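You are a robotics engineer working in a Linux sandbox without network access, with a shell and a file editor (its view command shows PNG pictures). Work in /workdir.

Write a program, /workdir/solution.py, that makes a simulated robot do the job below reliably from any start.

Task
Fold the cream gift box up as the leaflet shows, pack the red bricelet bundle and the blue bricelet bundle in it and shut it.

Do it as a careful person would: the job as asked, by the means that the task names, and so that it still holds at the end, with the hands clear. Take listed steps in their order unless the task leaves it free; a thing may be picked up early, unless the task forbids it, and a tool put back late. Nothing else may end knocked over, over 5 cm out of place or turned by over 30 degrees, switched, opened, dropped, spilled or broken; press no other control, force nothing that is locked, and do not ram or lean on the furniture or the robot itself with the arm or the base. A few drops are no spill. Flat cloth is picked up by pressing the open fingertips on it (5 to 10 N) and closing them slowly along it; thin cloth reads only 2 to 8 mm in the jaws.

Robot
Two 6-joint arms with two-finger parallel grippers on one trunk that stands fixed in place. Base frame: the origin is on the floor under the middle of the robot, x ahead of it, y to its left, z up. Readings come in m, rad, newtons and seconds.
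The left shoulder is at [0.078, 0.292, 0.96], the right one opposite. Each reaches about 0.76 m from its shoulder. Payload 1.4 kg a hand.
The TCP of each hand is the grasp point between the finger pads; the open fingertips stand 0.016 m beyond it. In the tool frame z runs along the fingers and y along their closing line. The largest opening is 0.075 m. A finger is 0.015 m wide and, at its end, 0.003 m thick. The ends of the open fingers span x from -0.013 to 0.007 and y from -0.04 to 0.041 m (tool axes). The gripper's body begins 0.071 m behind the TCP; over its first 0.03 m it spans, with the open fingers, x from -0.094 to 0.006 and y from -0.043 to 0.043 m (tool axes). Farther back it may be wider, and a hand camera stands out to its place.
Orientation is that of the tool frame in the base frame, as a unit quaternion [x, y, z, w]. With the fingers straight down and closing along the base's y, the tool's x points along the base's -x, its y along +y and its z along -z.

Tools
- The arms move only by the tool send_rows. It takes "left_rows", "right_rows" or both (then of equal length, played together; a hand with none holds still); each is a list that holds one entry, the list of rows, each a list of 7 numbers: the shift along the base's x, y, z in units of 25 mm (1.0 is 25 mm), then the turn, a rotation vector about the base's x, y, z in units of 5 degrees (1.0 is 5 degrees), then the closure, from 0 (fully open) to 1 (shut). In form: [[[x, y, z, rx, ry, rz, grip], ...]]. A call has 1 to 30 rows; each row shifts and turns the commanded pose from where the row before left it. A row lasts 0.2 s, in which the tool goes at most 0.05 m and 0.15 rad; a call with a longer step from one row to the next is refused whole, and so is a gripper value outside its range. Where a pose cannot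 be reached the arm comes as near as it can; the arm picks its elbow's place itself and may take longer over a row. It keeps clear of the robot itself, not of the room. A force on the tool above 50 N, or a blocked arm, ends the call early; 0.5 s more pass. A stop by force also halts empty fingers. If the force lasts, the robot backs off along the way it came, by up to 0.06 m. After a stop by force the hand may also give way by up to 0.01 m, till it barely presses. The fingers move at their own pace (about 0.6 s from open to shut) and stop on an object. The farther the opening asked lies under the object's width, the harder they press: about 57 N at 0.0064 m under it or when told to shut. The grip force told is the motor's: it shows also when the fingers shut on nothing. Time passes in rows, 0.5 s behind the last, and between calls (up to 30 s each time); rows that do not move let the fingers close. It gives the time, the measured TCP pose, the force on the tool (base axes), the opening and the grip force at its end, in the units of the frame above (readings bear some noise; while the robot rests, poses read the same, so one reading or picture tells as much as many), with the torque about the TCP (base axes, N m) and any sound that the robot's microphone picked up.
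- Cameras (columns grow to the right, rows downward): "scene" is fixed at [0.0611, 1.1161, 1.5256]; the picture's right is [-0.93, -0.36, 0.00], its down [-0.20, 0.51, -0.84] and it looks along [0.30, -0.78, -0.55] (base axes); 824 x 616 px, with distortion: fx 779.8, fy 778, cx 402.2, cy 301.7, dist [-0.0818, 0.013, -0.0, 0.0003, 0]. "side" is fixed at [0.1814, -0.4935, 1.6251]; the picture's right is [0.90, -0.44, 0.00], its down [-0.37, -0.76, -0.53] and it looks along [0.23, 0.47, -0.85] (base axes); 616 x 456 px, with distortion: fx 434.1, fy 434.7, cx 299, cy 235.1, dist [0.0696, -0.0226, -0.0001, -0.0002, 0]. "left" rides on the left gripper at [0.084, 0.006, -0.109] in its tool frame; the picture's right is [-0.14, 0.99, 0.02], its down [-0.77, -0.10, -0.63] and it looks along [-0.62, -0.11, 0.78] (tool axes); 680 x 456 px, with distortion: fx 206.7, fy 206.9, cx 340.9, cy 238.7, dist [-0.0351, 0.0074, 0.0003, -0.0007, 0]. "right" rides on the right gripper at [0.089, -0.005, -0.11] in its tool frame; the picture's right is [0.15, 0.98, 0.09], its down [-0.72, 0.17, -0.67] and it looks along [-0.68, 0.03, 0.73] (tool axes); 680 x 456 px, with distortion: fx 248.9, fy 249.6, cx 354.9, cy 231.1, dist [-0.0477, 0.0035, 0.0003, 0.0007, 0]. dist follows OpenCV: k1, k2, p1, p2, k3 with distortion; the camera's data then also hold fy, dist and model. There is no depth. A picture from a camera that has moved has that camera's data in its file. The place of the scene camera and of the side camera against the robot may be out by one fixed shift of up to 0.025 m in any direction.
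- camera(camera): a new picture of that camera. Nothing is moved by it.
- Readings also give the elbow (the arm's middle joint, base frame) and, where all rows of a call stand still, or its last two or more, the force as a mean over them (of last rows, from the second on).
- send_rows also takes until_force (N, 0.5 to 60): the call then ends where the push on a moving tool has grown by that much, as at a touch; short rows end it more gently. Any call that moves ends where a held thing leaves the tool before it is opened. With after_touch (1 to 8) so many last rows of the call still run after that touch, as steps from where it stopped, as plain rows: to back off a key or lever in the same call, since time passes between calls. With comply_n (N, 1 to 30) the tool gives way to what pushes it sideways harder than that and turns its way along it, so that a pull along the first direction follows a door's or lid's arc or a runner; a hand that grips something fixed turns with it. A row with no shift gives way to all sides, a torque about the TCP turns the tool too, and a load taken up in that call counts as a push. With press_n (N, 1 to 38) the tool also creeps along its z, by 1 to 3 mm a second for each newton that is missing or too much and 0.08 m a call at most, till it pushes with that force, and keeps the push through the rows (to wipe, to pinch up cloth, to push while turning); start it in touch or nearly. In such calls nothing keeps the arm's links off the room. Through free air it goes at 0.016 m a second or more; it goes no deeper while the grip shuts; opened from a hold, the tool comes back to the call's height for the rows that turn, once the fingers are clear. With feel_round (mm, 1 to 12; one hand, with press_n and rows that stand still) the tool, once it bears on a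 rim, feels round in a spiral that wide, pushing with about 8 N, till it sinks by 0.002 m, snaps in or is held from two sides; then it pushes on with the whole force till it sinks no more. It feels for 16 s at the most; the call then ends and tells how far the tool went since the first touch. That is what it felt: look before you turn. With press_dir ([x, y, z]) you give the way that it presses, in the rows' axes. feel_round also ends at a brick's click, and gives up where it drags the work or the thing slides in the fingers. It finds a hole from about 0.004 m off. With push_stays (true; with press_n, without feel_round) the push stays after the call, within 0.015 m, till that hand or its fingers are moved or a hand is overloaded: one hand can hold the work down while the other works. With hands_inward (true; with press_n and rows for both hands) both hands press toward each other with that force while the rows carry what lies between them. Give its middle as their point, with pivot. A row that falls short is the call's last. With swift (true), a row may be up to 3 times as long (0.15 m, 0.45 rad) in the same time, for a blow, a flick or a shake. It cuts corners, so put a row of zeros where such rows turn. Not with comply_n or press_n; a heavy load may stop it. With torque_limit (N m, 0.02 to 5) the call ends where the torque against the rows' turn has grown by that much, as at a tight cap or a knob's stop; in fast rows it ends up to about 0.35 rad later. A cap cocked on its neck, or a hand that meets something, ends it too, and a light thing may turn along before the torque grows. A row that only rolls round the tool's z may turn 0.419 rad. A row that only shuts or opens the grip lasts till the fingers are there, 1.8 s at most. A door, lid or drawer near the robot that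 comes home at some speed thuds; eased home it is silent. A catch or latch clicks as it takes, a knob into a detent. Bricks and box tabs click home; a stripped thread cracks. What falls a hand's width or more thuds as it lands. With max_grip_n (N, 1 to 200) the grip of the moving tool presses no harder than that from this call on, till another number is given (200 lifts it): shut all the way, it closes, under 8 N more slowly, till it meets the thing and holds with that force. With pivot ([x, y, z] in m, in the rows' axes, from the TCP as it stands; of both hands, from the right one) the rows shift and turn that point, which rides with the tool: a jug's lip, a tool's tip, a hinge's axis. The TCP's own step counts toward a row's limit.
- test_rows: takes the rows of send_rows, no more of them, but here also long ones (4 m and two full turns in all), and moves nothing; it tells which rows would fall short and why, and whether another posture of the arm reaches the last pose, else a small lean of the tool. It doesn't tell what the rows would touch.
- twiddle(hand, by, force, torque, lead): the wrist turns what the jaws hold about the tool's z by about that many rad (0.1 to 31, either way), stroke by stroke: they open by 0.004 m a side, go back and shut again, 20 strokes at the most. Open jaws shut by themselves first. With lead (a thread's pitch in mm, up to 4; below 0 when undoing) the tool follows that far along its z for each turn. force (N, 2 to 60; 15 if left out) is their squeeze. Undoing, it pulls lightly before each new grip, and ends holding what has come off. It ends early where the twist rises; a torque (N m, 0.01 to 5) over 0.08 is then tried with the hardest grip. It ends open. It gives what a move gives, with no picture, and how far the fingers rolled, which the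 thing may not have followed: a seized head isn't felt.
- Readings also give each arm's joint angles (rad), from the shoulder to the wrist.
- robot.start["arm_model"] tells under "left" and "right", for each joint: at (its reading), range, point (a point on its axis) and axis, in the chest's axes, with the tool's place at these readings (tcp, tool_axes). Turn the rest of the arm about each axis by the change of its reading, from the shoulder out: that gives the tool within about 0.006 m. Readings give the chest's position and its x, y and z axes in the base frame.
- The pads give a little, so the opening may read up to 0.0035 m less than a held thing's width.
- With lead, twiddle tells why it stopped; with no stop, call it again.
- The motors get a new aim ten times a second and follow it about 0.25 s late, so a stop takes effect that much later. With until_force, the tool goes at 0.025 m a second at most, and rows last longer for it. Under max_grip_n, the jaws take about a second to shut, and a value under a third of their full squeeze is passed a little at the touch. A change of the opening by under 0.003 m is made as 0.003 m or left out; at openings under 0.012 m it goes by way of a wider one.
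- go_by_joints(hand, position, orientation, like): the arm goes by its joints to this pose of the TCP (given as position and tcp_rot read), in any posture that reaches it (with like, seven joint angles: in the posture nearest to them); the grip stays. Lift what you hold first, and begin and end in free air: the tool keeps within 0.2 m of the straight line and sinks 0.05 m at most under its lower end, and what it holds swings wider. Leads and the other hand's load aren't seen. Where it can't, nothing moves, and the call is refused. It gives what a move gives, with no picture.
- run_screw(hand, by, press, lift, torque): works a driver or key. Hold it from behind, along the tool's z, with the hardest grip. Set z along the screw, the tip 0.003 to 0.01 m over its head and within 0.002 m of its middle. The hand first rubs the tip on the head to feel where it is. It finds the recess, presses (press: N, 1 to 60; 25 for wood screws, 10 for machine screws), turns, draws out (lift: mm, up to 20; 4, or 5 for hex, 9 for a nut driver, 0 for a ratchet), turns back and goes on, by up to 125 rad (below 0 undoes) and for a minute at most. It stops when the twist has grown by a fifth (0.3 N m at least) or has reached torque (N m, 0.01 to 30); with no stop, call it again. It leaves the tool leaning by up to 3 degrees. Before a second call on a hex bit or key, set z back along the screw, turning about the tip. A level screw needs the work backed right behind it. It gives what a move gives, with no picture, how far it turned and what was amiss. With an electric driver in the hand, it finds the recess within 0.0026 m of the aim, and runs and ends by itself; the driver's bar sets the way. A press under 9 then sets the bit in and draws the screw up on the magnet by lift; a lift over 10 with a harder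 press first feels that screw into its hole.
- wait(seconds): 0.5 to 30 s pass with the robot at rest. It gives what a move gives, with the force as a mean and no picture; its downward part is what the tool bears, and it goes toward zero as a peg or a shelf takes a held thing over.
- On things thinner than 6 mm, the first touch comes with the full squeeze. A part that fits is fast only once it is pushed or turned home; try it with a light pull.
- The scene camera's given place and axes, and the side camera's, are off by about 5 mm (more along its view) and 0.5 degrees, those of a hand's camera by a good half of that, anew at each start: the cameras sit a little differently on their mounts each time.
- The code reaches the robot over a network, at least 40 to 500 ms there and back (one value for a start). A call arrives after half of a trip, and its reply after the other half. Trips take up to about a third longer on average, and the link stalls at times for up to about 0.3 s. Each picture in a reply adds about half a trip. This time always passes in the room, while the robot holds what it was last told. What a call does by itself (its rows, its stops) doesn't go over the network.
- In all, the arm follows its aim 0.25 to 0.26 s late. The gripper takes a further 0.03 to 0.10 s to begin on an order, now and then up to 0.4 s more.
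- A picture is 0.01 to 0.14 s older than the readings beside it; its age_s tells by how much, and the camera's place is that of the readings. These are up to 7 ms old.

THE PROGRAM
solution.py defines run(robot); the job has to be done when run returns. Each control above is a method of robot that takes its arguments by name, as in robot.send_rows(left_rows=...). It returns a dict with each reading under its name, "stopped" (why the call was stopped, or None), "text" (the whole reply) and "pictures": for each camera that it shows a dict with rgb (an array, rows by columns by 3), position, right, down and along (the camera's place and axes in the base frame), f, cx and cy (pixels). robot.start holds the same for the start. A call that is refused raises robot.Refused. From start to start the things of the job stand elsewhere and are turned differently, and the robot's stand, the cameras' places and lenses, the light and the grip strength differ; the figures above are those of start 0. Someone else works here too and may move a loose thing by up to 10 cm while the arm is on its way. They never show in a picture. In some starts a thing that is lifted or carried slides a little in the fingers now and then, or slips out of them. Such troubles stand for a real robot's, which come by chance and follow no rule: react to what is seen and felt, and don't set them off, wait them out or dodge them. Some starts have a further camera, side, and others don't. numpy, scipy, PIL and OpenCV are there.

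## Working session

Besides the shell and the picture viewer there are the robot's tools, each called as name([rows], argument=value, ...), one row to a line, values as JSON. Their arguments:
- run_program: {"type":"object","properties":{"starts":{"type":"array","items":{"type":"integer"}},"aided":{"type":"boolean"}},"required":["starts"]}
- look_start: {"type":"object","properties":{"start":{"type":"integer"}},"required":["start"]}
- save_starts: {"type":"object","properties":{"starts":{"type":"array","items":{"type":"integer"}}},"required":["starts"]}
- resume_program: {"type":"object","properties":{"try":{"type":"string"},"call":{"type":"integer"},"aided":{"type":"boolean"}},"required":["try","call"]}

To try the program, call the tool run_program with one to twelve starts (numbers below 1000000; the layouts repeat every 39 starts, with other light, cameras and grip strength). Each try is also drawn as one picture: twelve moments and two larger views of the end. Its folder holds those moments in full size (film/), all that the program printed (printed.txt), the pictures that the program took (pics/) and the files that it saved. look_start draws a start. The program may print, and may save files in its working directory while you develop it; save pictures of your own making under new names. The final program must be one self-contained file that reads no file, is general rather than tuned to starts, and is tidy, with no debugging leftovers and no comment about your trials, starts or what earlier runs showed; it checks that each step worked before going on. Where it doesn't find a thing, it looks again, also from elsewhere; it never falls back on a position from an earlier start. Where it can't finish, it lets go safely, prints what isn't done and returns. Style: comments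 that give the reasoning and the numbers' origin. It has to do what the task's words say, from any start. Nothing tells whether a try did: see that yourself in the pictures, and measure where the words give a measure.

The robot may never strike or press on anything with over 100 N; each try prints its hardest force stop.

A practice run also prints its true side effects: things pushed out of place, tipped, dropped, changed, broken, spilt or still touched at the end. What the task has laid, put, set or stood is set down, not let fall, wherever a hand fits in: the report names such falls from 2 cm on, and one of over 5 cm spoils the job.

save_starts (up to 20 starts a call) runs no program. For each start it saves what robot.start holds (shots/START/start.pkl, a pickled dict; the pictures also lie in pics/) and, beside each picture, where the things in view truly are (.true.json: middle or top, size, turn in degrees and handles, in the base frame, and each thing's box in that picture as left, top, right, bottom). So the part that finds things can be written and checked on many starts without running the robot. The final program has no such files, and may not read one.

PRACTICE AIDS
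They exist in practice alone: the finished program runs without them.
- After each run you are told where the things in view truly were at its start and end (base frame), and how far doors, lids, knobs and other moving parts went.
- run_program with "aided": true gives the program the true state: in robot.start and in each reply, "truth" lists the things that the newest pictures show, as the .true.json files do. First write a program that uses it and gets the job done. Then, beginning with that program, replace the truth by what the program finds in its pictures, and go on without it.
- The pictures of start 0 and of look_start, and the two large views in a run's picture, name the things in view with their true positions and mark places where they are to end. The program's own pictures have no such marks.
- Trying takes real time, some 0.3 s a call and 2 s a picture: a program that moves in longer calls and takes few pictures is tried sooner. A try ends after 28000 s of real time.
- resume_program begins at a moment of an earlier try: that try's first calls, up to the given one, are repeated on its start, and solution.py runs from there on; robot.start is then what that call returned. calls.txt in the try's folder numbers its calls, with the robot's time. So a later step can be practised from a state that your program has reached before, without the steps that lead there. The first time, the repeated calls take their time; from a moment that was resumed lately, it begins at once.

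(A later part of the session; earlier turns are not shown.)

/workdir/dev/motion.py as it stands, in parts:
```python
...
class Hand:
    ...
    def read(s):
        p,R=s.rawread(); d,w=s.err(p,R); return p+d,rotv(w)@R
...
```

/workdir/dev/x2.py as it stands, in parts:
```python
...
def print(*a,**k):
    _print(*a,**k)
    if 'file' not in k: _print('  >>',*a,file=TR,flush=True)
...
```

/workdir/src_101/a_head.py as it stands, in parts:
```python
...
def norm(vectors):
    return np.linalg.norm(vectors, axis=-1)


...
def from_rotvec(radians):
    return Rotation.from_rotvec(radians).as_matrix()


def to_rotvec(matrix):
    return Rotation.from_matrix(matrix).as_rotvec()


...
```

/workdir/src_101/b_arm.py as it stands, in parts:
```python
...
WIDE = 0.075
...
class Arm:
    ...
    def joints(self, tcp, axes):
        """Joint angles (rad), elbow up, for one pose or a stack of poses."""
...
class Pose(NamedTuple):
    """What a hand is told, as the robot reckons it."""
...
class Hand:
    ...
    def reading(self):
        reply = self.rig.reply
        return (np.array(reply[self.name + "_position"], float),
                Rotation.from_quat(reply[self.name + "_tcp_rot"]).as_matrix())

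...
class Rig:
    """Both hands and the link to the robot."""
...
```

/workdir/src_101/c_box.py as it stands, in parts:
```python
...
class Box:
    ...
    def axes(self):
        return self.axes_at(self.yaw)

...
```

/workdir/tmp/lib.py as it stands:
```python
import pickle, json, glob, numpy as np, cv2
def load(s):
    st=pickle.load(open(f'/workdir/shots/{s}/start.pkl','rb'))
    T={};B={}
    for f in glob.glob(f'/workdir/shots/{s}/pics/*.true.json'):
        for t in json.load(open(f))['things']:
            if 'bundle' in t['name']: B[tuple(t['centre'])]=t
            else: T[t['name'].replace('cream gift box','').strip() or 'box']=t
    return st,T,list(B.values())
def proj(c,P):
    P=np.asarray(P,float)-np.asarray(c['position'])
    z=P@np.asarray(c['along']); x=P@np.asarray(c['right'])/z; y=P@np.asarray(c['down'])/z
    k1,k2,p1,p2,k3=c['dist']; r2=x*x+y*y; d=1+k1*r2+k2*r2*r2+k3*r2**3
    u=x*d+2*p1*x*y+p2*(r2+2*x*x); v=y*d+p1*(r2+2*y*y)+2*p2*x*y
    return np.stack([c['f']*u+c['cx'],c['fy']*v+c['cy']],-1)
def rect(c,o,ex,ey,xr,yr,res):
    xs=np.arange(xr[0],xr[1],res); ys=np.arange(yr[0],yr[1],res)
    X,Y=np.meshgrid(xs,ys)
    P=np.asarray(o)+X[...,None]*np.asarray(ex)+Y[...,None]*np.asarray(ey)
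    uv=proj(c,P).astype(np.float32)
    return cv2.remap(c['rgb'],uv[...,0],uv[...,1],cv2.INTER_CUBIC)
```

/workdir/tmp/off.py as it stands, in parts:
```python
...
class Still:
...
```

```bash
cd /workdir && sed -n '/== 9/,$p' runs/102_start18/trace.txt | cut -c1-170; cat tmp/lv2.py
```

```text
== 9 the lid's flap in #399
#404 down  |  | d-1,2,-0 t9 | -8,184,-14 0,333,-5
#409 pressed 95.7 0.692 | flap=95 | d-1,2,-0 t9 | -8,187,-10 2,282,22
#420 moved 0,0 | flap=53 | d0,0,-0 | -55,-496,172 -125,484,204
#420 look q0.49 388,-72,-5 flap~52 |  | d0,0,-0
== 10 the lid's near wing in #420
#424 down  |  | d1,2,-0 t9 | 32,195,-12 -123,224,-2
#439 fix resume |  | d1,2,1 t9 | 31,199,-1 -119,226,14
#440 scoop 4.61 138 19.8 8.4 |  | d-3,0,1 t9 | 15,200,-13 61,192,118
  >> the lid's near wing in: the finger has lost the panel's edge
#444 fix step 4.28 |  | d-3,-3,1 | 22,193,121 -111,223,123
#445 fix step 2.66 |  | d-3,-3,1 | 23,193,122 -108,242,123
#455 moved 0,0 |  | d0,1,-0 | -61,-493,179 -118,492,205
#455 look q0.48 384,-76,-3 nG~4 |  | d0,1,-0
#459 down  |  | d-1,2,-0 t9 | 31,193,-10 -130,227,-2
#471 scoop 0.881 34.6 26.6 4.4 | nG=28 | d0,1,-0 t9 | 23,200,-8 -102,225,18
#473 down  | nG=10 | d0,1,-0 t9 | 31,193,-11 -131,226,-2
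#485 scoop 0.872 48.6 40.6 1.2 | nG=52 | d0,1,-0 t9 | 25,198,-10 -96,225,24
#488 down  | nG=25 | d0,1,-0 t9 | 31,194,-10 -127,224,-2
#499 pressed 168 0.612 | nG=172 | d0,1,-0 t9 | 27,196,-10 -52,225,3
#504 fix step 8.53 | nG=101 | d0,0,1 | 2,-92,148 -4,201,138
#511 moved 0,0 |  | d1,2,1 | -64,-491,175 -116,493,206
#511 look q0.51 384,-77,-3 nG~104 |  | d1,2,1
== 11 the lid's far wing in #511
#524 look q0.38 388,-27,0 | back=1 | d1,2,-0
#528 down  |  | d1,3,-0 t2 | -53,191,-15 119,226,-3
#542 fix resume | fG=2 | d2,4,1 t1 | -42,194,4 117,223,5
#544 scoop 3.37 166 19.5 6 | nG=66 | d20,1,-3 t3 | -12,188,-10 -54,219,29
  >> the lid's far wing in: the finger has lost the panel's edge
#548 fix step 0.978 | nG=81 | d19,1,-2 | -22,191,121 124,223,120
#549 fix step 3.62 |  | d19,1,-2 | -22,191,121 127,241,119
#556 look q0.40 407,-22,-3 fG~0 nG~82 |  | d0,-4,0
#560 down  |  | d0,-4,0 t3 | -46,189,-11 120,229,-3
#578 scoop 0.701 30.8 21.2 9.2 | fG=25 | d0,-4,0 t3 | -34,186,-9 97,223,11
#580 down  | fG=13 | d0,-4,0 t3 | -46,189,-11 119,226,-3
#592 scoop 0.726 45.4 36 2.8 | fG=47 | d0,-4,0 t3 | -43,187,-12 93,224,17
#595 down  | fG=22 | d0,-4,0 t3 | -46,189,-11 119,227,-3
#604 pressed 170 0.755 | fG=172 | d0,-4,0 t3 | -44,188,-11 44,226,2
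#609 fix step 8.34 | back=3 fG=100 | d0,-5,1 | 2,-96,146 -3,200,142
#616 moved 1,0 |  | d-1,1,1 | -90,-539,175 -131,446,207
#616 look q0.42 408,-29,-3 fG~108 nG~82 |  | d-1,1,1
== 10 the lid's near wing in #616
#629 look q0.40 384,-23,-3 | back=1 | d0,1,0
  >> the lid's near wing in: stopped in row 13 (right hand): the force on the tool passed its limit at 50 N (the readings are from after the stop); the commanded pose is 
#635 fix step 3.88 |  | d4,5,4 | -3,195,91 -124,228,124
#636 fix step 36.2 |  | d4,5,4 | -3,195,91 -123,248,123
#640 fix step 8.68 |  | d4,5,4 | 2,-92,148 -1,202,140
#644 look q0.41 387,-19,1 nG~92 |  | d1,1,0
== 12 the red bundle packed #644
#649 close 1,0 |  | d1,1,0 | -95,-403,212 -4,432,75
#651 grip 48.4 |  | d1,1,0 | -95,-403,212 -7,431,2
#654 above 48.4 |  | d1,1,0 | -95,-403,212 -34,7,67
#655 down 48.4 |  | d1,1,0 | -95,-403,212 -34,7,7
#660 packed -1,6 1.45 |  | d0,1,0 | -37,2,179 -80,442,209
#666 look q0.40 387,-18,1 |  | d0,0,0
== 13 the blue bundle packed #666
#671 close 0,0 |  | d0,0,0 | -118,-529,78 -81,441,207
#673 grip 48.4 |  | d0,0,0 | -118,-527,5 -81,441,207
#676 above 48.4 |  | d0,0,0 | 33,7,69 -81,441,207
#677 down 48.4 |  | d0,0,0 | 30,7,7 -81,441,207
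#681 packed 0,-2 0.511 |  | d0,0,0 | 12,-11,174 -81,441,207
#687 look q0.41 387,-16,0 |  | d0,-2,1
== 14 the lid shut #687
#694 held 0,0,-3 |  | d1,1,1 | -8,-79,44 -11,331,10
#696 lowered  |  | d1,1,1 | -8,-79,44 -12,274,53
#697 left  |  | d1,1,1 | -8,-79,44 -8,317,7
#699 up  | back=84 lid=8 | d1,1,1 | -8,-79,44 -8,86,167
#700 lid  | back=91 lid=42 nBE=96 | d1,0,1 t4 | -8,-83,44 -10,-3,133
#701 straddle  | nG=78 fBE=96 | d2,-18,2 | -4,-83,151 -11,-10,125
#704 bend 149 1 -27.9 | flap=49 nBE=94 fBE=93 | d2,-18,2 | -6,-75,150 -7,81,33
#705 bend 149 1.8 -19.4 |  | d3,-8,2 | -4,-66,149 -7,81,33
#706 bend 149 2.6 -16.8 | lid=44 | d3,-8,2 | -4,-65,149 -5,79,35
#707 bend 149 3.4 -14.2 | back=88 | d3,-8,2 | -4,-64,149 -4,77,36
#708 bend 149 4.2 -13.6 |  | d3,-8,2 | -4,-64,149 -4,76,36
#709 bend 149 5 -13.1 | flap=52 | d3,-8,2 | -4,-63,149 -4,77,36
#710 bend 149 5.8 -12.2 |  | d3,-8,2 | -4,-62,148 -4,77,36
#711 bend 149 6.6 -11.9 |  | d3,-7,2 | -4,-62,148 -4,77,36
#712 bend 149 7.4 -10.8 |  | d3,-7,2 | -4,-61,148 -4,77,36
#713 bend 149 8.2 -10.2 | back=86 lid=46 | d3,-7,2 | -4,-60,148 -4,77,36
#714 bend 149 9 -9.05 | flap=54 | d3,-7,2 | -4,-59,147 -4,77,36
#715 bend 149 9.8 -8.21 |  | d3,-7,2 | -4,-58,147 -4,77,36
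#716 bend 149 10.6 -7.64 |  | d3,-7,2 | -4,-57,147 -4,78,36
#717 bend 149 11.4 -6.31 | back=84 flap=57 | d4,-7,2 | -3,-55,147 -4,78,36
#718 bend 149 12.2 -5.1 | lid=49 | d4,-7,2 | -3,-53,146 -4,79,37
#719 fix resume | back=61 lid=34 flap=95 nG=81 | d8,-54,1 | 4,13,111 -3,51,48
#720 bend 151 13 100 | flap=98 | d8,-56,1 | 3,15,109 -2,48,49
#721 bend 153 12.4 102 | back=58 lid=37 flap=100 | d8,-56,1 | 3,15,107 -2,50,48
#722 bend 155 11.8 103 | lid=40 | d8,-56,1 | 4,16,105 -2,50,48
#723 bend 157 11.2 101 | back=56 lid=44 | d8,-56,1 | 5,11,103 -2,51,48
#724 bend 159 10.6 97.7 | back=52 lid=51 flap=98 | d8,-56,1 | 3,5,99 -2,52,47
#725 bend 161 10 93.8 | back=50 lid=56 flap=95 | d8,-57,1 | 4,-1,95 -2,52,46
#726 bend 163 9.4 88.2 | back=42 lid=71 flap=90 | d8,-57,1 | 3,-8,85 -2,55,45
#727 bend 165 8.8 85.2 | back=39 lid=76 flap=88 | d8,-57,1 | 3,-13,80 -2,55,45
#728 bend 167 8.2 87.6 |  | d8,-57,1 | 5,-11,80 -2,55,45
#729 bend 169 7.6 86.2 | flap=90 | d8,-57,1 | 5,-14,78 -2,55,45
#730 bend 171 7 85.3 | flap=96 | d8,-57,1 | 4,-15,75 -1,56,45
#731 bend 173 6.4 85.8 | flap=98 | d8,-57,1 | 5,-15,73 -1,57,44
#732 bend 175 5.8 86.8 | flap=101 | d8,-57,1 | 5,-12,72 0,59,43
#733 bend 177 5.2 90.2 | back=41 flap=104 | d8,-57,1 | 6,-8,71 -1,60,42
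#734 bend 179 4.6 87.3 | flap=108 | d9,-61,1 | 6,-10,69 -2,62,41
#735 bend 181 4 90.3 | flap=111 | d9,-61,1 | 7,-6,69 -1,64,40
#736 bend 183 3.4 90.5 | lid=74 flap=115 | d9,-62,1 | 9,-4,68 -1,66,39
#737 bend 185 2.8 93.6 | flap=118 | d10,-63,1 | 9,-1,68 -1,67,39
#738 bend 187 2.2 87 | flap=128 | d13,-73,0 | 14,-6,65 -1,69,38
#739 bend 189 1.6 90.4 | back=43 flap=130 | d13,-73,0 | 16,-4,65 -1,69,38
#740 bend 191 1 94 | flap=132 | d14,-74,1 | 16,-1,65 -1,69,38
#741 bend 193 0.4 98.5 | flap=135 | d15,-75,1 | 17,2,66 -1,69,38
#742 bend 195 0 103 | flap=138 | d16,-76,2 | 17,5,68 -1,69,38
#743 bend 197 0 107 | flap=140 | d17,-78,2 | 17,7,69 -1,69,38
#744 bend 199 0 108 |  | d18,-78,3 | 16,8,66 -1,69,38
#745 bend 201 0 109 | nW=88 | d18,-78,3 | 17,9,65 -1,69,38
#746 bend 203 0 111 |  | d18,-78,3 | 16,9,64 -1,69,38
#747 bend 205 0 110 |  | d28,-81,0 | 28,7,63 -1,69,38
#748 bend 207 0 110 | back=46 lid=72 | d28,-81,0 | 29,7,62 -1,69,38
  >> the lid shut: stopped in row 2 (right hand): the force on the tool passed its limit at 50 N (the readings are from after the stop); the commanded pose is now the mea
#752 fix step 1.65 | back=56 lid=47 flap=84 | d33,-76,0 | 33,7,100 0,69,121
#753 fix step 21.4 |  | d33,-76,0 | 33,7,100 2,87,118
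#757 fix step 20.8 | back=35 lid=65 flap=2 nBE=89 fBE=87 | d56,-269,24 | 6,-187,156 -2,203,145
#764 fix step 9.18 | back=52 lid=35 | d-19,-298,-5 t9 | -6,-207,200 47,178,204
#768 look q0.00 464,-191,21 back~80 lid~87 flap~70 |  | d-32,-192,3 t9
  >> the lid shut: the box is not where, or not as, it should be
#774 fix step 34.7 | back=47 lid=71 flap=-19 | d-33,-195,2 t2 | -53,-159,169 -1,202,145
#784 look q0.00 433,-285,27 back~90 lid~92 flap~20 | back=60 lid=41 flap=-6 | d-14,-190,-4 t2
  >> the lid shut: the box is not where, or not as, it should be
#787 fix step 8.23 | back=50 lid=43 flap=2 | d-14,-190,-4 | -13,-120,193 164,246,212
#791 fix step 11.9 | back=12 lid=88 flap=-3 | d-36,-255,-6 | -44,-152,143 -1,201,147
#798 fix step 16.7 | back=39 lid=48 | d-29,-272,7 t7 | -60,-170,192 -1,203,205
#802 look q0.00 621,-208,-21 back~80 lid~96 flap~20 | lid=45 | d76,-369,43 t8
  >> the lid shut: the box is not where, or not as, it should be
#808 fix step 8.87 | back=7 lid=63 flap=28 | d64,-350,43 | -78,-233,146 -208,122,148
#818 look q0.30 658,-98,-16 back~0 lid~0 flap~80 | back=33 lid=48 flap=11 | d-30,-324,38 t5
#834 fix step 9.55 | back=26 lid=20 flap=40 | d51,-375,37 t11 | -89,-225,191 -186,155,204
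#838 look q0.00 650,-44,-7 | back=30 lid=23 flap=34 | d-25,-528,29 t9
  >> the lid shut: the box is not where, or not as, it should be
#844 fix step 8.03 | back=9 lid=14 flap=39 | d-25,-527,29 | -157,-221,136 -204,178,148
#854 look q0.00 656,-1,-6 back~0 lid~0 flap~30 |  | d-31,-570,29
  >> the lid shut: the box is not where, or not as, it should be
  >> STOP at 14
# per-call log in the TRUE start box frame: python3 tmp/lv2.py run a b
import sys,pickle,glob
exec(open('/workdir/tmp/off.py').read())
run=sys.argv[1]; a,b=int(sys.argv[2]),int(sys.argv[3])
L=pickle.load(open(f'/workdir/runs/{run}/log.pkl','rb'))
S=sorted((pickle.load(open(f,'rb')) for f in glob.glob(f'/workdir/runs/{run}/state*.pkl')),key=lambda d:d['n']); d=S[0]
n0=d['n'] if L[0][2]['time']>1 else 0
class R: start=L[0][2]
rig=Rig(R)
for h,x in zip(rig.hands,d['hands']): vars(h).update(x)
g=d['g']; mine=lambda p:g[0]+yawed(g[1])@(np.array(p)-g[2]); way=d['box']['way']; T={}; last={}; ref=None
I=lambda v:','.join(str(int(round(x))) for x in np.ravel(v))
for i,(name,kw,r) in enumerate(L):
    n=i+n0
    for t in r.get('truth',[]):
        if 'cream gift box' in t['name']: T[t['name'][15:] or 'box']=t
    if not a<=n<=b or name=='camera': continue
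    rig.reply=r; c=mine([*T['box']['centre'][:2],g[2][2]]); y=wrapped(T['box']['yaw']+g[1],180); A=yawed(y)*[1,way,1]
    if ref is None: ref=c,y,A
    s=f"#{n} t{r['time']:.0f} box {I((c-ref[0])[:2]@ref[2][:2,:2]*1000)},{y-ref[1]:.0f}"+(f" t{T['box']['tilt']}" if T['box']['tilt'] else '')
    for h in rig.hands[::-way]:
        tcp,ax=h.corrected(*h.reading()); w=h.opening
        s+=f" |{h.name[0]} "+' '.join(I((tcp+ax@[0,f*w/2,FINGERTIP]-c)@A*1000) for f in((-1,1) if w>.012 else (0,)))+f" w{w*1000:.0f} F{I(np.array(r[h.name+'_wrist_force'])@A)}"
    f={k:t['now'] for k,t in T.items() if 'now' in t and abs(t['now']-last.get(k,0))>1.5}; last.update(f)
    print(s,'|',' '.join(f"{''.join(w[0] for w in k.split())}={v:.0f}" for k,v in f.items()),r.get('stopped') or '')
```

```bash
cd /workdir && python3 tmp/lv2.py 102_start18 423 440 | cut -c1-150; grep -nE "down|scoop|fix res|==" runs/102_start22/trace.txt | sed -n '/== 10/,$p' | cut -d: -f2- | cut -c1-110;  grep -nE "down|scoop|fix res|==" runs/102_start28/trace.txt | sed -n '/== 10/,/== 12/p' | cut -d: -f2- | cut -c1-110
```

```text
#423 t977 box 0,0,0 t9 |r 31,192,-11 w0 F4,4,24 |l -123,222,7 -76,216,14 w48 F0,1,2 | lbe=93 bw=9 fw=90 wt=80 iw=99 ls=90 lfe=90 rfe=90 rbe=92 rs=90 l
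#424 t980 box 0,0,0 t9 |r 30,192,-12 w0 F-1,0,26 |l -124,221,-2 -77,215,4 w48 F-3,3,17 |  
#425 t984 box 0,0,0 t9 |r 26,195,-13 w0 F6,2,25 |l -120,223,-2 -71,218,2 w49 F-9,2,11 |  
#426 t985 box 0,0,0 t9 |r 25,195,-15 w0 F5,0,25 |l -111,222,-1 -63,217,4 w49 F-13,1,-1 |  
#427 t986 box 0,0,0 t9 |r 24,195,-15 w0 F5,-2,24 |l -110,222,-1 -62,217,5 w49 F-13,2,-2 |  
#428 t988 box 0,0,0 t9 |r 24,196,-14 w0 F6,-1,23 |l -110,222,-1 -61,216,5 w49 F-15,3,-2 |  
#429 t989 box 0,0,0 t9 |r 24,197,-12 w0 F6,-1,24 |l -109,222,-1 -60,216,6 w50 F-16,2,-2 |  
#430 t990 box 0,0,0 t9 |r 24,197,-10 w0 F10,0,23 |l -108,222,0 -60,217,6 w50 F-15,3,-6 |  
#431 t991 box 0,0,0 t9 |r 24,197,-10 w0 F10,1,23 |l -108,222,0 -60,217,7 w50 F-16,2,-5 |  
#432 t992 box 0,0,0 t9 |r 24,197,-10 w0 F11,0,22 |l -108,222,1 -59,216,7 w50 F-15,3,-4 | llw=2 
#433 t993 box 0,0,0 t9 |r 24,197,-10 w0 F10,1,23 |l -108,222,2 -59,216,8 w50 F-15,2,-3 |  
#434 t994 box 0,0,0 t9 |r 24,197,-10 w0 F10,1,22 |l -108,222,3 -59,217,9 w50 F-15,1,-6 | llw=5 
#435 t996 box 0,0,0 t9 |r 24,197,-10 w0 F11,1,24 |l -108,222,4 -59,216,11 w50 F-16,2,-5 | llw=7 
#436 t997 box 0,0,0 t9 |r 24,197,-10 w0 F10,2,22 |l -107,222,6 -58,216,13 w50 F-19,2,-6 | llw=10 
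#437 t998 box 0,0,0 t9 |r 24,197,-10 w0 F11,-1,23 |l -107,222,7 -58,217,14 w50 F-19,3,-5 | llw=11 
#438 t999 box 0,0,0 t9 |r 24,197,-10 w0 F11,0,23 |l -107,222,9 -57,216,16 w50 F-18,3,-6 | llw=14 
#439 t1001 box 0,0,1 t9 |r 34,196,-1 w0 F3,0,9 |l -116,225,14 -68,219,18 w48 F-3,1,1 | llw=1 stopped in row 2 (left hand): the arm was blocked; the co
#440 t1006 box -4,-2,1 t9 |r 21,199,-13 w0 F5,-2,24 |l 67,190,118 100,185,153 w48 F-4,0,0 |  
== 10 the lid's near wing in #507
#511 down  |  | d7,7,1 t8 | 34,231,-8 -134,260,-2
#526 fix resume |  | d2,13,1 t7 | 33,240,4 -110,260,19
#527 scoop 4.51 136 23.8 7.6 |  | d-15,11,-1 t7 | 10,235,-10 59,211,125
#547 down  |  | d2,7,1 t7 | 32,228,-7 -133,258,-2
#558 scoop 0.819 28.7 26 5.2 | nG=21 | d2,6,1 t7 | 24,233,-9 -105,265,14
#560 down  | nG=5 | d2,6,1 t7 | 33,228,-8 -134,260,-2
#573 scoop 0.904 46.7 39 4.4 | nG=44 | d2,6,1 t7 | 27,230,-11 -101,264,25
#576 down  | nG=20 | d2,6,1 t7 | 32,228,-8 -128,259,-2
== 11 the lid's far wing in #600
#626 down  |  | d1,8,-1 | -48,229,-7 118,258,-7
#632 fix resume |  | d2,7,-1 | -38,228,5 128,255,-1
#633 scoop 3.93 166 6.25 1.2 | nG=66 | d80,-18,-10 | 73,200,-5 -81,244,33
#669 down  |  | d1,-2,-1 | -48,226,-7 119,257,-7
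#698 down  |  | d3,5,-1 | -49,226,-7 122,257,-7
#725 down  |  | d4,4,-1 | -48,225,-7 123,259,-5
#727 scoop 1.26 173 0 -2 |  | d4,4,-1 | -45,223,-9 24,250,1
#744 down  |  | d3,6,-2 | -49,227,-7 122,258,-4
#746 scoop 1.4 173 0 -2 |  | d4,6,-2 | -44,225,-8 18,251,2
#763 down  |  | d4,6,-2 | -49,228,-7 121,257,-4
#765 scoop 1.49 170 0 -2 |  | d7,6,-3 | -41,226,-9 15,250,6
== 10 the lid's near wing in #493
#497 down  |  | d4,7,-1 t2 | 41,208,-6 -133,237,-1
#512 scoop 0.77 27.9 26.4 8.4 | nG=14 | d4,7,-1 t2 | 32,210,-11 -109,243,13
#514 down  | nG=0 | d4,7,-1 t2 | 40,208,-7 -132,237,-1
#532 scoop 1 80.5 40.3 9.2 | nG=68 | d4,7,-1 t2 | 36,209,-8 -89,243,37
#551 down  |  | d3,7,-0 t3 | 40,207,-7 -135,237,-1
#553 scoop 0.403 90.1 0 -2 | nG=78 | d3,7,-0 t3 | 36,209,-8 -83,241,15
#572 down  |  | d2,5,-1 t3 | 40,206,-6 -134,237,-1
#574 scoop 0.384 84.7 0 -2 | nG=80 | d2,5,-1 t3 | 36,207,-7 -84,239,13
#593 down  |  | d3,6,-1 t4 | 41,205,-6 -132,234,-1
== 11 the lid's far wing in #616
#634 down  |  | d0,7,-0 t1 | -58,201,-13 130,238,-3
#647 scoop 0.798 40.2 26.6 5.2 | fG=35 | d0,7,-0 t1 | -49,202,-7 106,233,17
#649 down  | fG=14 | d0,7,-0 t1 | -59,201,-13 130,237,-3
#661 scoop 0.756 43.9 35.3 2 | fG=49 | d0,7,-0 t1 | -54,200,-12 104,233,17
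#664 down  | fG=23 | d0,7,-0 t1 | -59,201,-13 130,237,-3
== 12 the red bundle packed #682
```

```bash
cd /workdir && sed -n 75,339p src/b_arm.py
```

```text
        tool = np.column_stack([x, np.cross(z, x), z])
        return points[5] + tool @ WRIST_TO_TCP, tool

    def jacobian(self, joints, point):
        points, axes = self.chain(joints)
        return np.vstack([np.cross(axes, point - points).T, axes.T])


class To(NamedTuple):
    """A waypoint of a hand. What is left out stays as it is; To(rows=n) is a pause."""
    tip: np.ndarray = None      # place of the leading fingertip
    axes: np.ndarray = None     # tool axes
    jaws: float = None          # opening
    push: np.ndarray = None     # force that the tip is to exert
    twist: float = None         # torque about the vertical, N m
    rows: int = 0               # rows of 0.2 s to take; 0 leaves it to the speed
    over: float = None          # go up to this height, across, and down, instead of straight
    finger: np.ndarray = None   # from now on the tip on this side leads; NONE: the middle


class Pose(NamedTuple):
    """What a hand is told, as the robot reckons it."""
    tcp: np.ndarray
    axes: np.ndarray
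    jaws: float


class Hand:
    """One hand, steered by the true place of a fingertip and the force it is to exert."""

    def __init__(self, rig, name, side):
        self.rig, self.name, self.arm = rig, name, Arm(side)
        self.outward = LEFT * side
        self.flaws = np.zeros(12)   # errors of the joints' zeros, of the arm's place and turn
        self.mount = np.zeros(6)    # shift and turn of the camera on its bracket
        self.finger = 0             # the leading tip: -1 or +1 along the tool's y, 0 between
        self.jaws = self.opening
        self.sent = self.take_stock()  # the pose that the robot aims at

    def take_stock(self):
        """Mean the hand to be where it is, without any push. Gives that pose."""
        self.tcp, self.axes = self.corrected(*self.reading())
        self.push, self.twist = NONE, 0.0
        self.joints, self.trailing = self.arm.joints(*self.reading()), np.zeros(6)
        return Pose(*self.reading(), self.jaws)

    def reading(self):
        reply = self.rig.reply
        return (np.array(reply[self.name + "_position"], float),
                Rotation.from_quat(reply[self.name + "_tcp_rot"]).as_matrix())

    def error(self, tcp, axes):
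        error = self.arm.jacobian(self.arm.joints(tcp, axes), tcp) @ self.flaws[:6] + self.flaws[6:]
        return error[:3], from_rotvec(error[3:])

    def corrected(self, tcp, axes):
        shift, turn = self.error(tcp, axes)
        return tcp + shift, turn @ axes

    def uncorrected(self, tcp, axes):
        guess = tcp, axes
        for _ in range(2):
            shift, turn = self.error(*guess)
            guess = tcp - shift, turn.T @ axes
        return guess

    def lead(self, jaws):
        """The leading fingertip in the tool frame."""
        return np.array([0.0, self.finger * jaws / 2, FINGERTIP])

    @property
    def tip(self):
        """Where the leading fingertip has got to."""
        tcp, axes = self.corrected(*self.reading())
        return tcp + axes @ self.lead(self.jaws)

    @property
    def aim(self):
        """Where the leading fingertip was last sent."""
        return self.tcp + self.axes @ self.lead(self.jaws)

    @property
    def opening(self):
        return self.rig.reply[self.name + "_gripper_width"]

    def command(self, tip, axes, jaws, push, twist):
        """The pose to ask of the robot so that the tip comes to this place with this push."""
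        lead = self.lead(jaws)
        self.tcp, self.axes, self.jaws = tip - axes @ lead, axes, jaws
        self.push, self.twist = push, twist
        tcp, axes = self.uncorrected(self.tcp, axes)
        tip = tcp + axes @ lead
        # High up or far out, wrist or elbow near their stops: lean toward the shoulder instead.
        for _ in range(40):
            joints = self.arm.joints(tip - axes @ lead, axes)
            excess = max(joints[3] - JOINT_MAX[3] + 0.025, JOINT_MIN[2] + 0.08 - joints[2])
            if excess < 0.002:
                break
            axes = from_rotvec(-self.arm.chain(joints)[1][1] * min(0.4 * excess, 0.03)) @ axes
        # Friction changes sides within 0.012 rad of a joint's turning back.
        self.trailing = np.clip(self.trailing + (joints - self.joints) / 0.006, -1, 1)
        self.joints = joints
        jacobian = self.arm.jacobian(joints, tip)
        winding = jacobian.T @ np.r_[push, UP * twist] / JOINT_SPRING
        winding *= MOST_LEAD / max(MOST_LEAD, norm(jacobian[:3] @ winding))
        aims = joints + JOINT_FRICTION * self.trailing + JOINT_SAG + winding
        return Pose(*self.arm.pose(np.clip(aims, JOINT_MIN, JOINT_MAX)), jaws)

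    def track(self, way, speed):
        """The pose for each row along these waypoints."""
        poses = []
        for point in way:
            if point.finger is not None:
                axes = self.axes if point.axes is None else point.axes
                self.finger = np.sign(axes[:, 1] @ point.finger)
            if point.over is not None:
                poses += self.track(self.detour(point), speed)
                continue
            start = To(self.aim, self.axes, self.jaws, self.push, self.twist)
            goal = To(*(old if new is None else new for old, new in zip(start, point)))
            shift, turn = goal.tip - start.tip, to_rotvec(goal.axes @ start.axes.T)
            # A push grows by 2 N a row at most, so that the soft arm does not overshoot.
            rows = point.rows or int(np.ceil(max(
                1, norm(shift) / (0.2 * speed), norm(turn) / min(0.12, 2 * speed),
                norm(goal.push - start.push) / 2)))
            for part in np.arange(1, rows + 1) / rows:
                blend = [old + (new - old) * part for old, new in zip(start[2:5], goal[2:5])]
                poses.append(self.command(start.tip + shift * part, from_rotvec(turn * part) @ start.axes, *blend))
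        return poses

    def detour(self, goal):
        here = level(self.aim) + UP * max(goal.over, self.aim[2])
        there = level(goal.tip) + UP * max(goal.over, goal.tip[2])
        way = [To(here, push=NONE, twist=0.0)]
        # The shorter way round may lead through the wrist's stop: go by the middle of its range.
        if abs(self.arm.joints(there, goal.axes)[5] - self.joints[5]) > 2.2:
            middle = (here + there) / 2
            way.append(To(middle, stance(self.arm.shoulder - middle)))
        return way + [To(there, goal.axes, goal.jaws), To(goal.tip)]

    def move(self, *way, **options):
        self.rig.move({self: way}, **options)

    def strain(self, tips, axes):
        """For a stack of poses: 0 where the arm has room to spare, over 1 where it has none."""
        tcp = tips - axes[..., 2] * FINGERTIP
        middle = np.unravel_index(norm(level(tcp) - AHEAD * 0.35 - self.outward * 0.15).argmin(),
                                  tcp.shape[:-1])
        axes = np.broadcast_to(axes, tcp.shape + (3,))
        shift, turn = self.error(tcp[middle], axes[middle])
        tcp, axes = tcp - shift, turn.T @ axes
        joints = self.arm.joints(tcp, axes)
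        room = np.minimum(joints - JOINT_MIN, JOINT_MAX - joints)
        wrist, *parts = (tcp + axes @ part for part in (-WRIST_TO_TCP, BODY_ON_TOOL, CAMERA_ON_TOOL,
                                                        (BODY_ON_TOOL + CAMERA_ON_TOOL) / 2))
        body, camera, bracket = (norm(level(part - np.clip(part, *SHOULDER_PLATE))) for part in parts)
        cramped = np.maximum(0, 1 - np.min([body - 0.055, camera - 0.02, bracket - 0.02], axis=0) / 0.04)
        # Once the elbow is straight, only the wrist's distance tells how far out of reach it is.
        stretched = np.maximum(0, norm(level(wrist - self.arm.shoulder)) - 0.5) * (room[..., 2] < 0) / 0.03
        return np.sum(np.maximum(0, 1 - room / JOINT_ROOM)**2, axis=-1) + cramped**2 + stretched

    def balls(self):
        """Centres and radii of balls that cover the arm, to tell what it hides in a picture."""
        tcp, axes = self.corrected(*self.reading())
        links = self.arm.chain(self.arm.joints(tcp, axes))[0]
        half = self.opening / 2
        rods = [([0, s * (half + 0.002), 0.012], [-0.012, s * (half + 0.013), -0.05], 0.007, 0.02)
                for s in (-1, 1)]                                               # fingers
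        rods += [([-0.04, -0.03, -0.08], [-0.04, 0.03, -0.08], 0.042, 0.042),   # their slide
                 ([-0.044, 0, -0.09], [-0.044, 0, -0.2], 0.05, 0.05),           # motor and wrist
                 ([0, 0, -0.12], CAMERA_ON_TOOL, 0.014, 0.024)]                 # camera
        rods = [(tcp + axes @ a, tcp + axes @ b, *radii) for a, b, *radii in rods]
        rods += [(a, b, 0.06, 0.06) for a, b in zip(links[1:4], links[2:5])]
        return np.vstack([np.linspace(np.r_[a, ra], np.r_[b, rb], 8) for a, b, ra, rb in rods])


class Rig:
    """Both hands and the link to the robot."""

    def __init__(self, robot):
        self.robot, self.reply = robot, robot.start
        self.hands = [Hand(self, "left", 1), Hand(self, "right", -1)]
        self.fixed_cameras = {}  # true place and axes of those that have been gauged
        self.clicks = 0
        self.in_step = True      # whether the robot aims exactly where the hands think it does

    def move(self, ways, speed=0.1, **options):
        """Lead one hand or both, together, along their waypoints."""
        tracks = {hand: hand.track(way, speed) for hand, way in ways.items()}
        self.play([{hand: track[min(row, len(track) - 1)] for hand, track in tracks.items()}
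                   for row in range(max(map(len, tracks.values())))], **options)

    def deploy(self, goals):
        """Send each hand to a waypoint; the one that goes farther outward first, to make room."""
        for hand in sorted(goals, key=lambda hand: (hand.aim - goals[hand].tip) @ hand.outward):
            hand.move(goals[hand], speed=0.18)

    def play(self, goals, stride=0.048, patience=2, **options):
        """Send rows through these poses. A row is at most `stride` long, and three times that in rad."""
        while goals:
            rows, passed = {hand: [] for hand in goals[0]}, []
            while goals and len(passed) < 30:
                steps = {hand: (pose.tcp - hand.sent.tcp, to_rotvec(pose.axes @ hand.sent.axes.T))
                         for hand, pose in goals[0].items()}
                part = stride / max(stride, *(max(norm(shift), norm(turn) / 3) for shift, turn in steps.values()))
                for hand, (shift, turn) in steps.items():
                    hand.sent = Pose(hand.sent.tcp + part * shift, from_rotvec(part * turn) @ hand.sent.axes,
                                     goals[0][hand].jaws)
                    rows[hand].append(np.r_[part * shift / 0.025, part * np.degrees(turn) / 5,
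                                            np.clip(1 - hand.sent.jaws / WIDE, 0, 1)].tolist())
                passed.append({hand: hand.sent for hand in steps})
                goals = goals[1:] if part == 1 else goals
            before = {hand: hand.reading() for hand in self.hands}
            self.reply = self.robot.send_rows(**{hand.name + "_rows": [own] for hand, own in rows.items()}, **options)
            self.clicks += str(self.reply.get("heard")).count("click")
            trouble = self.reply["stopped"] or "".join(re.findall(r".*short by.*", self.reply["text"]))
            if not trouble:
                continue
            row = min(map(int, re.findall(r"row (\d+)", trouble)), default=len(passed))
            meant = {hand: passed[row - 1].get(hand, hand.sent) for hand in self.hands}
            self.in_step = False
            for hand in self.hands:
                # A stop puts both aims where the hands then are, and a hand that pressed springs back.
                stopped_at = before[hand] if norm(hand.push) > 17 else hand.reading()
                hand.sent = Pose(*stopped_at, hand.jaws) if self.reply["stopped"] else meant[hand]
            # The robot may take a push that is meant for a blocked arm, and card that gives
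            # way between the jaws for a dropped load. Then the move goes on.
            if not (patience and re.search("blocked|left the tool", trouble)
                    and any(norm(hand.push) > 3 for hand in rows)):
                raise Setback(trouble)
            patience -= 1
            NOTE("fix", "resume")
            self.play([meant], GENTLE_STRIDE, patience)
            goals = passed[row:] + goals

    def relax(self):
        """Take off all pushes where the tips have got to."""
        self.play([{hand: hand.take_stock() for hand in self.hands}], GENTLE_STRIDE)

    def free_hands(self, height):
        """Let go and rise. The jaws open fully first, since springy card would cling to them."""
        with suppress(Setback, self.robot.Refused):
            self.relax()
            self.move({hand: [To(jaws=WIDE if hand.opening > 0.001 else 0.0, rows=5), To(rows=3)]
                       for hand in self.hands})
        # Hands that are too close to each other to rise have to part as well.
        for apart in (0, 0.03, 0.05):
            with suppress(Setback, self.robot.Refused):
                self.move({hand: [To(level(hand.aim) + hand.outward * apart + UP * max(height, hand.aim[2]), rows=12)]
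                           for hand in self.hands}, max_grip_n=200)
                return self.regain_step()

    def regain_step(self):
        """In free air: make sure of the robot's aims again. A move by joints sets them anew."""
        for hand in self.hands:
            if not self.in_step or norm(hand.tip - hand.aim) > 0.008:
                NOTE("fix", "step", norm(hand.tip - hand.aim) * 1000)
                tcp, axes = hand.reading()
                self.reply = self.robot.go_by_joints(
                    hand=hand.name, position=(tcp + hand.outward * 0.02).tolist(),
                    orientation=Rotation.from_matrix(axes).as_quat().tolist(),
                    like=self.reply[hand.name + "_joint angles"])
                hand.sent = hand.take_stock()
        self.in_step = True
```

```bash
cd /workdir; cat tmp/bl3.py; sed -n 1,40p src/b_arm.py
```

```text
exec(open('/workdir/tmp/off.py').read())
import re,os
np.set_printoptions(precision=2)
OK=[]
for run in sorted(os.path.basename(r) for r in glob.glob('/workdir/runs/094*')):
    try: L=pickle.load(open(f'/workdir/runs/{run}/log.pkl','rb'))
    except Exception: continue
    rig=Rig(Still(L[0][2])); S={h:Pose(*h.reading(),h.jaws) for h in rig.hands}; good={h:True for h in S}
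    for n,(name,kw,r) in enumerate(L):
        if 'left_position' not in r or 'right_position' not in r: continue
        pre={h:h.reading() for h in S}; rig.reply=r
        if name=='go_by_joints':
            h=next(h for h in rig.hands if h.name==kw['hand']); S[h]=Pose(*h.reading(),S[h].jaws); good[h]=True
        if name!='send_rows': continue
        tr=r['stopped'] or ''.join(re.findall(r".*short by.*",r['text'])); last=min(map(int,re.findall(r'row (\d+)',tr)),default=99)
        for h in rig.hands:
            S0=S[h]
            for w in np.array(kw.get(h.name+'_rows',[[]])[0][:last]): S[h]=Pose(S[h].tcp+w[:3]*.025,from_rotvec(np.radians(w[3:6]*5))@S[h].axes,(1-w[6])*WIDE)
            if not good[h] or h.name+'_rows' not in kw: continue
            p,a=pre[h] if tr else h.reading(); row=[norm(S[h].tcp-p),norm(to_rotvec(S[h].axes@a.T)),*np.abs(h.arm.joints(*S[h][:2])-h.arm.joints(p,a))]
            if 'blocked' in tr and h.name in tr[:60]: print(run,n,h.name[0],last,len(kw[h.name+'_rows'][0]),'dev',((h.arm.joints(*S[h][:2])-h.arm.joints(p,a))*100).round().astype(int),'cmd step',((h.arm.joints(*S[h][:2])-h.arm.joints(*S0[:2]))*100).round().astype(int),'J',h.arm.joints(*S[h][:2]),'F',np.round(L[n-1][2][h.name+'_wrist_force']),'dt',round(r['time']-L[n-1][2]['time'],1),'moved',((h.reading()[0]-p)*1000).round()); msg=tr
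            elif not tr: OK.append(row)
        if tr: good={h:False for h in S}
# --------------------------------------------------------------------------------------
# The arms
# --------------------------------------------------------------------------------------

# Sizes, joint ranges (rad) and the crook of the forearm (rad) are those of the arm model.
SHOULDER = np.array([0.06, 0.3, 0.96])
SHOULDER_PLATE = np.array([[-0.08, -0.45, 0.81], [0.18, 0.45, 0.91]])  # corners, 15 mm to spare
SHOULDER_LINK, UPPER_ARM, FOREARM, WRIST_LINK = 0.02, 0.264, 0.2522, 0.074
CROOK = 0.24
WRIST_TO_TCP = np.array([0.044, 0.0, 0.166])
CAMERA_ON_TOOL = np.array([0.09, 0.0, -0.115])
BODY_ON_TOOL = np.array([-0.04, 0.0, -0.08])
FINGERTIP = 0.016
WIDE = 0.075
GENTLE_STRIDE = 0.012  # a row this long changes a push by about 2 N
MOST_LEAD = 0.225      # of the aim over the tool; at 0.24 m the robot takes the arm for blocked
# 0.02 rad inside the stops; the elbow stays 0.18 rad short of straight, where it is singular.
JOINT_MIN = np.array([-2.56, -1.515, CROOK + 0.18, -1.515, 0.055, -2.04])
JOINT_MAX = np.array([3.0, 2.04, 3.03, 1.515, 3.085, 2.04])
# Room that a pose should leave to these stops (rad), for pushes and for the arm's errors.
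JOINT_ROOM = np.array([0.2, 0.2, 0.6, 0.3, 0.3, 0.25])
# Each joint is a spring (N m/rad) that trails its aim by its friction (rad), and its
# weight holds it a little to one side (rad). So a push is had by aiming beyond the place.
JOINT_SPRING = np.array([80.0, 80.0, 80.0, 10.0, 10.0, 10.0])
JOINT_FRICTION = np.array([0.005, 0.014, 0.012, 0.007, 0.007, 0.006])
JOINT_SAG = np.array([-0.001, 0.0, -0.007, 0.006, 0.0, -0.003])


class Arm:
    """Kinematics of one arm; `side` is +1 for the left one and -1 for the right one."""

    def __init__(self, side):
        self.shoulder = SHOULDER * [1, side, 1]
        self.sense = np.array([-side, 1, 1, 1, -side, -side])

    def joints(self, tcp, axes):
        """Joint angles (rad), elbow up, for one pose or a stack of poses."""
        x, z = axes[..., 0], axes[..., 2]
        wrist = tcp - axes @ WRIST_TO_TCP - self.shoulder
        out = unit(level(wrist))
```

```bash
cd /workdir && cat > tmp/bl4.py <<'E'
exec(open('/workdir/tmp/off.py').read())
import re,os
np.set_printoptions(precision=2)
OK=[]
for run in sorted(os.path.basename(r) for p in sys.argv[1:] for r in glob.glob(f'/workdir/runs/{p}*')):
    try: L=pickle.load(open(f'/workdir/runs/{run}/log.pkl','rb'))
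    except Exception: continue
    rig=Rig(Still(L[0][2])); S={h:Pose(*h.reading(),h.jaws) for h in rig.hands}; good={h:True for h in S}
    for n,(name,kw,r) in enumerate(L):
        if 'left_position' not in r or 'right_position' not in r: continue
        pre={h:h.reading() for h in S}; rig.reply=r
        if name=='go_by_joints':
            h=next(h for h in rig.hands if h.name==kw['hand']); S[h]=Pose(*h.reading(),S[h].jaws); good[h]=True
        if name!='send_rows': continue
        tr=r['stopped'] or ''.join(re.findall(r".*short by.*",r['text'])); last=min(map(int,re.findall(r'row (\d+)',tr)),default=99); txt=''
        for h in rig.hands:
            S0=S[h]
            for w in np.array(kw.get(h.name+'_rows',[[]])[0][:last]): S[h]=Pose(S[h].tcp+w[:3]*.025,from_rotvec(np.radians(w[3:6]*5))@S[h].axes,(1-w[6])*WIDE)
            if not good[h] or h.name+'_rows' not in kw: continue
            p,a=pre[h] if tr else h.reading(); row=[norm(S[h].tcp-p),norm(to_rotvec(S[h].axes@a.T)),*np.abs(h.arm.joints(*S[h][:2])-h.arm.joints(p,a))]
            if 'blocked' in tr: txt+=f" {h.name[0]}{'*' if h.name in tr[:60] else ''} {np.array(row)} F{np.round(L[n-1][2][h.name+'_wrist_force'])}"; msg=tr
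            elif not tr: OK.append(row)
        if txt: print(run,n,last,txt)
        if tr: good={h:False for h in S}
OK=np.array(OK); print(msg); print(np.sort(OK,0)[-4:])
E
python3 tmp/bl4.py 101 102
```

```text
101_start20 502 2  l [0.17 0.55 0.09 0.16 0.01 0.05 0.46 0.04] F[-17.   7.  29.] r* [0.17 0.77 0.05 0.06 0.08 0.57 0.12 0.11] F[20. -3. -4.]
102_start18 439 2  l* [0.2  0.69 0.02 0.09 0.12 0.44 0.06 0.09] F[-18.   5.  -6.] r [0.2  0.58 0.06 0.18 0.12 0.3  0.12 0.07] F[11. -1. 23.]
102_start18 542 1  l* [0.15 0.67 0.04 0.04 0.07 0.51 0.09 0.1 ] F[17.  4. -2.] r [0.18 0.55 0.08 0.17 0.03 0.13 0.41 0.05] F[-13.  -4.  28.]
102_start22 526 2  l* [0.2  0.66 0.03 0.07 0.14 0.41 0.16 0.1 ] F[-17.   3.  -3.] r [0.19 0.59 0.06 0.18 0.12 0.3  0.14 0.07] F[11. -2. 23.]
102_start22 632 2  l* [0.18 0.78 0.05 0.05 0.09 0.57 0.11 0.12] F[25.  4. -2.] r [0.19 0.57 0.09 0.16 0.04 0.08 0.45 0.04] F[-16.  -5.  28.]
stopped in row 2 (left hand): the arm was blocked; the commanded pose is now the measured one
[[0.21 0.68 0.08 0.21 0.13 0.5  0.47 0.11]
 [0.21 0.68 0.08 0.21 0.13 0.5  0.47 0.11]
 [0.21 0.68 0.08 0.22 0.13 0.5  0.47 0.13]
 [0.21 0.68 0.08 0.22 0.13 0.51 0.47 0.14]]
```

```bash
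cd /workdir
grep -E "nBE|==" runs/102_start23/trace.txt | head -24 | cut -c1-150; python3 - <<'E'
import glob,re
for f in sorted(glob.glob('/workdir/runs/10[12]*/trace.txt')+glob.glob('/workdir/runs/09[24]*/trace.txt')):
    v={}; o=[]
    for l in open(f):
        if l.startswith('== 6') or l.startswith('== 7') or l.startswith('== 8'): o.append(f"{v.get('nBE')}/{v.get('fBE')}")
        v.update(re.findall(r'(\w+)=(-?\d+)',l))
    print(f.split('/')[-2],*o,end=' ; ')
E
sed -n 1,75p src/c_box.py; sed -n 55,97p src/a_head.py
```

```text
== 0 the near side wall up #69
#115 pressed 164 0.709 | nW=160 nFE=-77 nBE=-77 | d1,0,-0 | -49,-12,8 36,24,-9
#126 moved -1,1 | nW=93 nFE=-41 nBE=-41 | d1,1,0 | -210,-463,212 -62,475,171
#126 look q0.34 433,70,9 nW~96 nFE~-35 nBE~-50 |  | d1,1,0
== 1 the far side wall up #126
== 2 a back ear in #229
== 3 a back ear in #243
#249 twist  | back=-1 nW=90 nBE=165 | d2,-2,1 | -68,40,27 -4,214,-7
#257 look q0.31 409,-228,5 | nBE=93 | d2,-1,1
== 4 a front ear in #257
== 5 a front ear in #271
== 6 the front wall up #285
#301 moved 0,0 | nW=84 nBE=66 | d2,0,0 | -112,-330,209 -75,621,169
== 7 the inner wall's tabs home #326
== 8 the back wall up #359
#366 arc  | rim=84 inner=96 back=10 lid=88 flap=-56 nBE=68 | d1,18,2 t9 | -8,-65,17 -6,102,200
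== 9 the lid's flap in #379
== 10 the lid's near wing in #427
== 11 the lid's far wing in #484
== 12 the red bundle packed #552
== 13 the blue bundle packed #574
== 14 the lid shut #595
#608 lid  | back=-0 lid=40 nBE=85 | d2,-2,1 | -8,-81,44 -10,-8,112
092_start24 93/86 93/86 93/86 ; 092_start3 94/91 94/91 94/91 ; 092_start37 94/90 94/90 94/90 ; 092_start7 93/92 93/92 93/92 ; 094_start14 93/93 93/93 93/93 ; 094_start20 ; 094_start27 94/92 94/92 94/92 ; 094_start29 93/93 93/93 93/93 ; 094_start34 93/93 93/93 93/93 ; 094_start5 94/89 94/89 94/89 ; 094_start6 ; 094_start8 94/92 94/92 94/92 ; 101_start11 94/94 94/94 94/94 ; 101_start12 94/94 94/94 94/94 ; 101_start13 94/94 94/94 94/94 ; 101_start15 93/94 93/94 93/94 ; 101_start20 94/93 94/93 94/93 ; 101_start34 94/93 94/93 94/93 ; 101_start6 93/88 93/88 93/88 ; 101_start8 93/93 93/93 93/93 ; 102_start16 94/92 94/92 94/92 ; 102_start18 94/93 94/93 94/93 ; 102_start21 94/93 94/93 94/93 ; 102_start22 94/91 94/91 94/91 ; 102_start23 93/92 66/92 66/92 ; 102_start25 93/92 93/92 93/92 ; 102_start26 94/93 94/93 94/93 ; 102_start28 93/93 93/93 93/93 ; # --------------------------------------------------------------------------------------
# The box
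# --------------------------------------------------------------------------------------

NEAR, FAR = -1, 1
CARD = 0.003    # thickness of the card
RIM = 0.0068    # the strip between the front wall and the inner wall


class Panel(NamedTuple):
    parent: object
    hinge: np.ndarray      # a point on its crease, in the flat blank
    out: np.ndarray        # from the crease into the panel
    corners: np.ndarray


class Pattern:
    """The die cut of the blank for a width, depth and height.

    Box frame: the origin is under the middle of the floor, y points to the lid, x along the
    front wall. The allowances, in mm, are read off rectified pictures of the flat blank.
    """

    def __init__(self, width, depth, height):
        self.size = np.array([width, depth, height])
        w, d, h = self.size * [500, 500, 1000]
        ear = d - 3.2
        front_ear, back_ear = -ear - 0.72 * w, ear + h + 6
        rim, inner = -d - h, -d - h - RIM * 1000
        end = inner - h + 2
        lid, flap, wing = d + h, 3 * d + h - 10, w - 4.4
        wing_edge = wing + h - 8.5
        wall_cut = [(w + h, -ear), (w + h, ear)]
        front_ear_cut = [(w + 4, front_ear), (w + h - 13, front_ear),
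                         (w + h - 2, front_ear + 20), (w + h - 2, -ear)]
        back_ear_cut = [(w + h - 2, ear), (w + h - 2, back_ear - 20),
                        (w + h - 13, back_ear), (w + 4, back_ear)]
        inner_cut = [(w - 4.5, end), (w - 2, inner)]
        wing_cut = [(wing, lid), ((wing + wing_edge) / 2, lid + 17), (wing_edge, lid + h),
                    (wing_edge, flap - 21), (wing, flap - 7)]
        flap_cut = [(wing - 3, flap), (wing - 16, flap + h - 9)]
        tab_cut = [(0.34 * w, end), (0.35 * w, end - 3), (0.75 * w, end - 3), (0.76 * w, end)]

        def metres(points):
            return np.c_[np.array(points) / 1000, np.full(len(points), CARD / 2)]

        def whole(half):
            return metres(half + [(-x, y) for x, y in half[::-1]])

        def across(parent, y, half):
            return Panel(parent, metres([(0, y)])[0], LEFT * np.sign(y), whole(half))

        self.outline = whole(tab_cut + inner_cut + [(w - 2, rim), (w + 4, rim)] + front_ear_cut
                             + wall_cut + back_ear_cut + wing_cut + [(wing, flap)] + flap_cut)
        self.panels = {
            "floor": Panel(None, NONE, LEFT, whole([(w, -d), (w, d)])),
            "front": across("floor", -d, [(w - 2, rim), (w - 2, -d)]),
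            "rim": across("front", rim, [(w - 2, inner), (w - 2, rim)]),
            "inner": across("rim", inner, inner_cut),
            "back": across("floor", d, [(w - 2, d), (w - 2, lid)]),
            "lid": across("back", lid, [(wing, lid), (wing, flap)]),
            "flap": across("lid", flap, flap_cut)}
        for side in (NEAR, FAR):
            flip = np.array([side, 1, 1])
            for name, parent, hinge, out, corners in (
                    ("wall", "floor", (w, 0), AHEAD, [(w, -ear)] + wall_cut + [(w, ear)]),
                    ("front ear", ("wall", side), (w, -ear), -LEFT, [(w + 4, -ear)] + front_ear_cut),
                    ("back ear", ("wall", side), (w, ear), LEFT, back_ear_cut + [(w + 4, ear)]),
                    ("wing", "lid", (wing, lid), AHEAD, wing_cut)):
                self.panels[name, side] = Panel(
                    parent, metres([hinge])[0] * flip, out * flip, (metres(corners) * flip)[::side])


def edge_stations(corners, step=0.006):
    """Weights that give evenly spread points on a polygon's longer sides, and their directions."""

def from_rotvec(radians):
    return Rotation.from_rotvec(radians).as_matrix()


def to_rotvec(matrix):
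    return Rotation.from_matrix(matrix).as_rotvec()


def yawed(degrees):
    return from_rotvec(np.multiply.outer(np.radians(degrees), UP))


def tipped(lean):
    """The turn that leans the vertical along `lean`, by that vector's length in degrees."""
    return from_rotvec(np.radians(np.cross(UP, lean)))


def stance(camera, lean=NONE):
    """Tool axes with the fingers down, the camera on the side `camera`, the wrist leaning."""
    x = unit(level(camera))
    return tipped(lean) @ np.column_stack([x, np.cross(x, UP), -UP])


def span(first, last, step):
    """Even steps from first to last, both included, of at most `step`."""
    return np.linspace(first, last, int(np.ceil(abs(last - first) / step)) + 1)


def fit(residuals, guess, spread, noise, start=None, rounds=3):
    """Robust least squares, held to `guess` within `spread`; gives values and covariance."""
    values = np.array(guess if start is None else start, float)
    spread = np.asarray(spread, float)
    for _ in range(rounds):
        misses = residuals(values)
        slopes = np.array([(residuals(values + nudge) - misses) / nudge.sum()
                           for nudge in np.diag(spread * 1e-3)])
        weighted = slopes / (noise**2 + misses**2 / 4)
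        covariance = np.linalg.inv(weighted @ slopes.T + np.diag(spread**-2))
        values = values - covariance @ (weighted @ misses + (values - guess) / spread**2)
    return values, covariance
```

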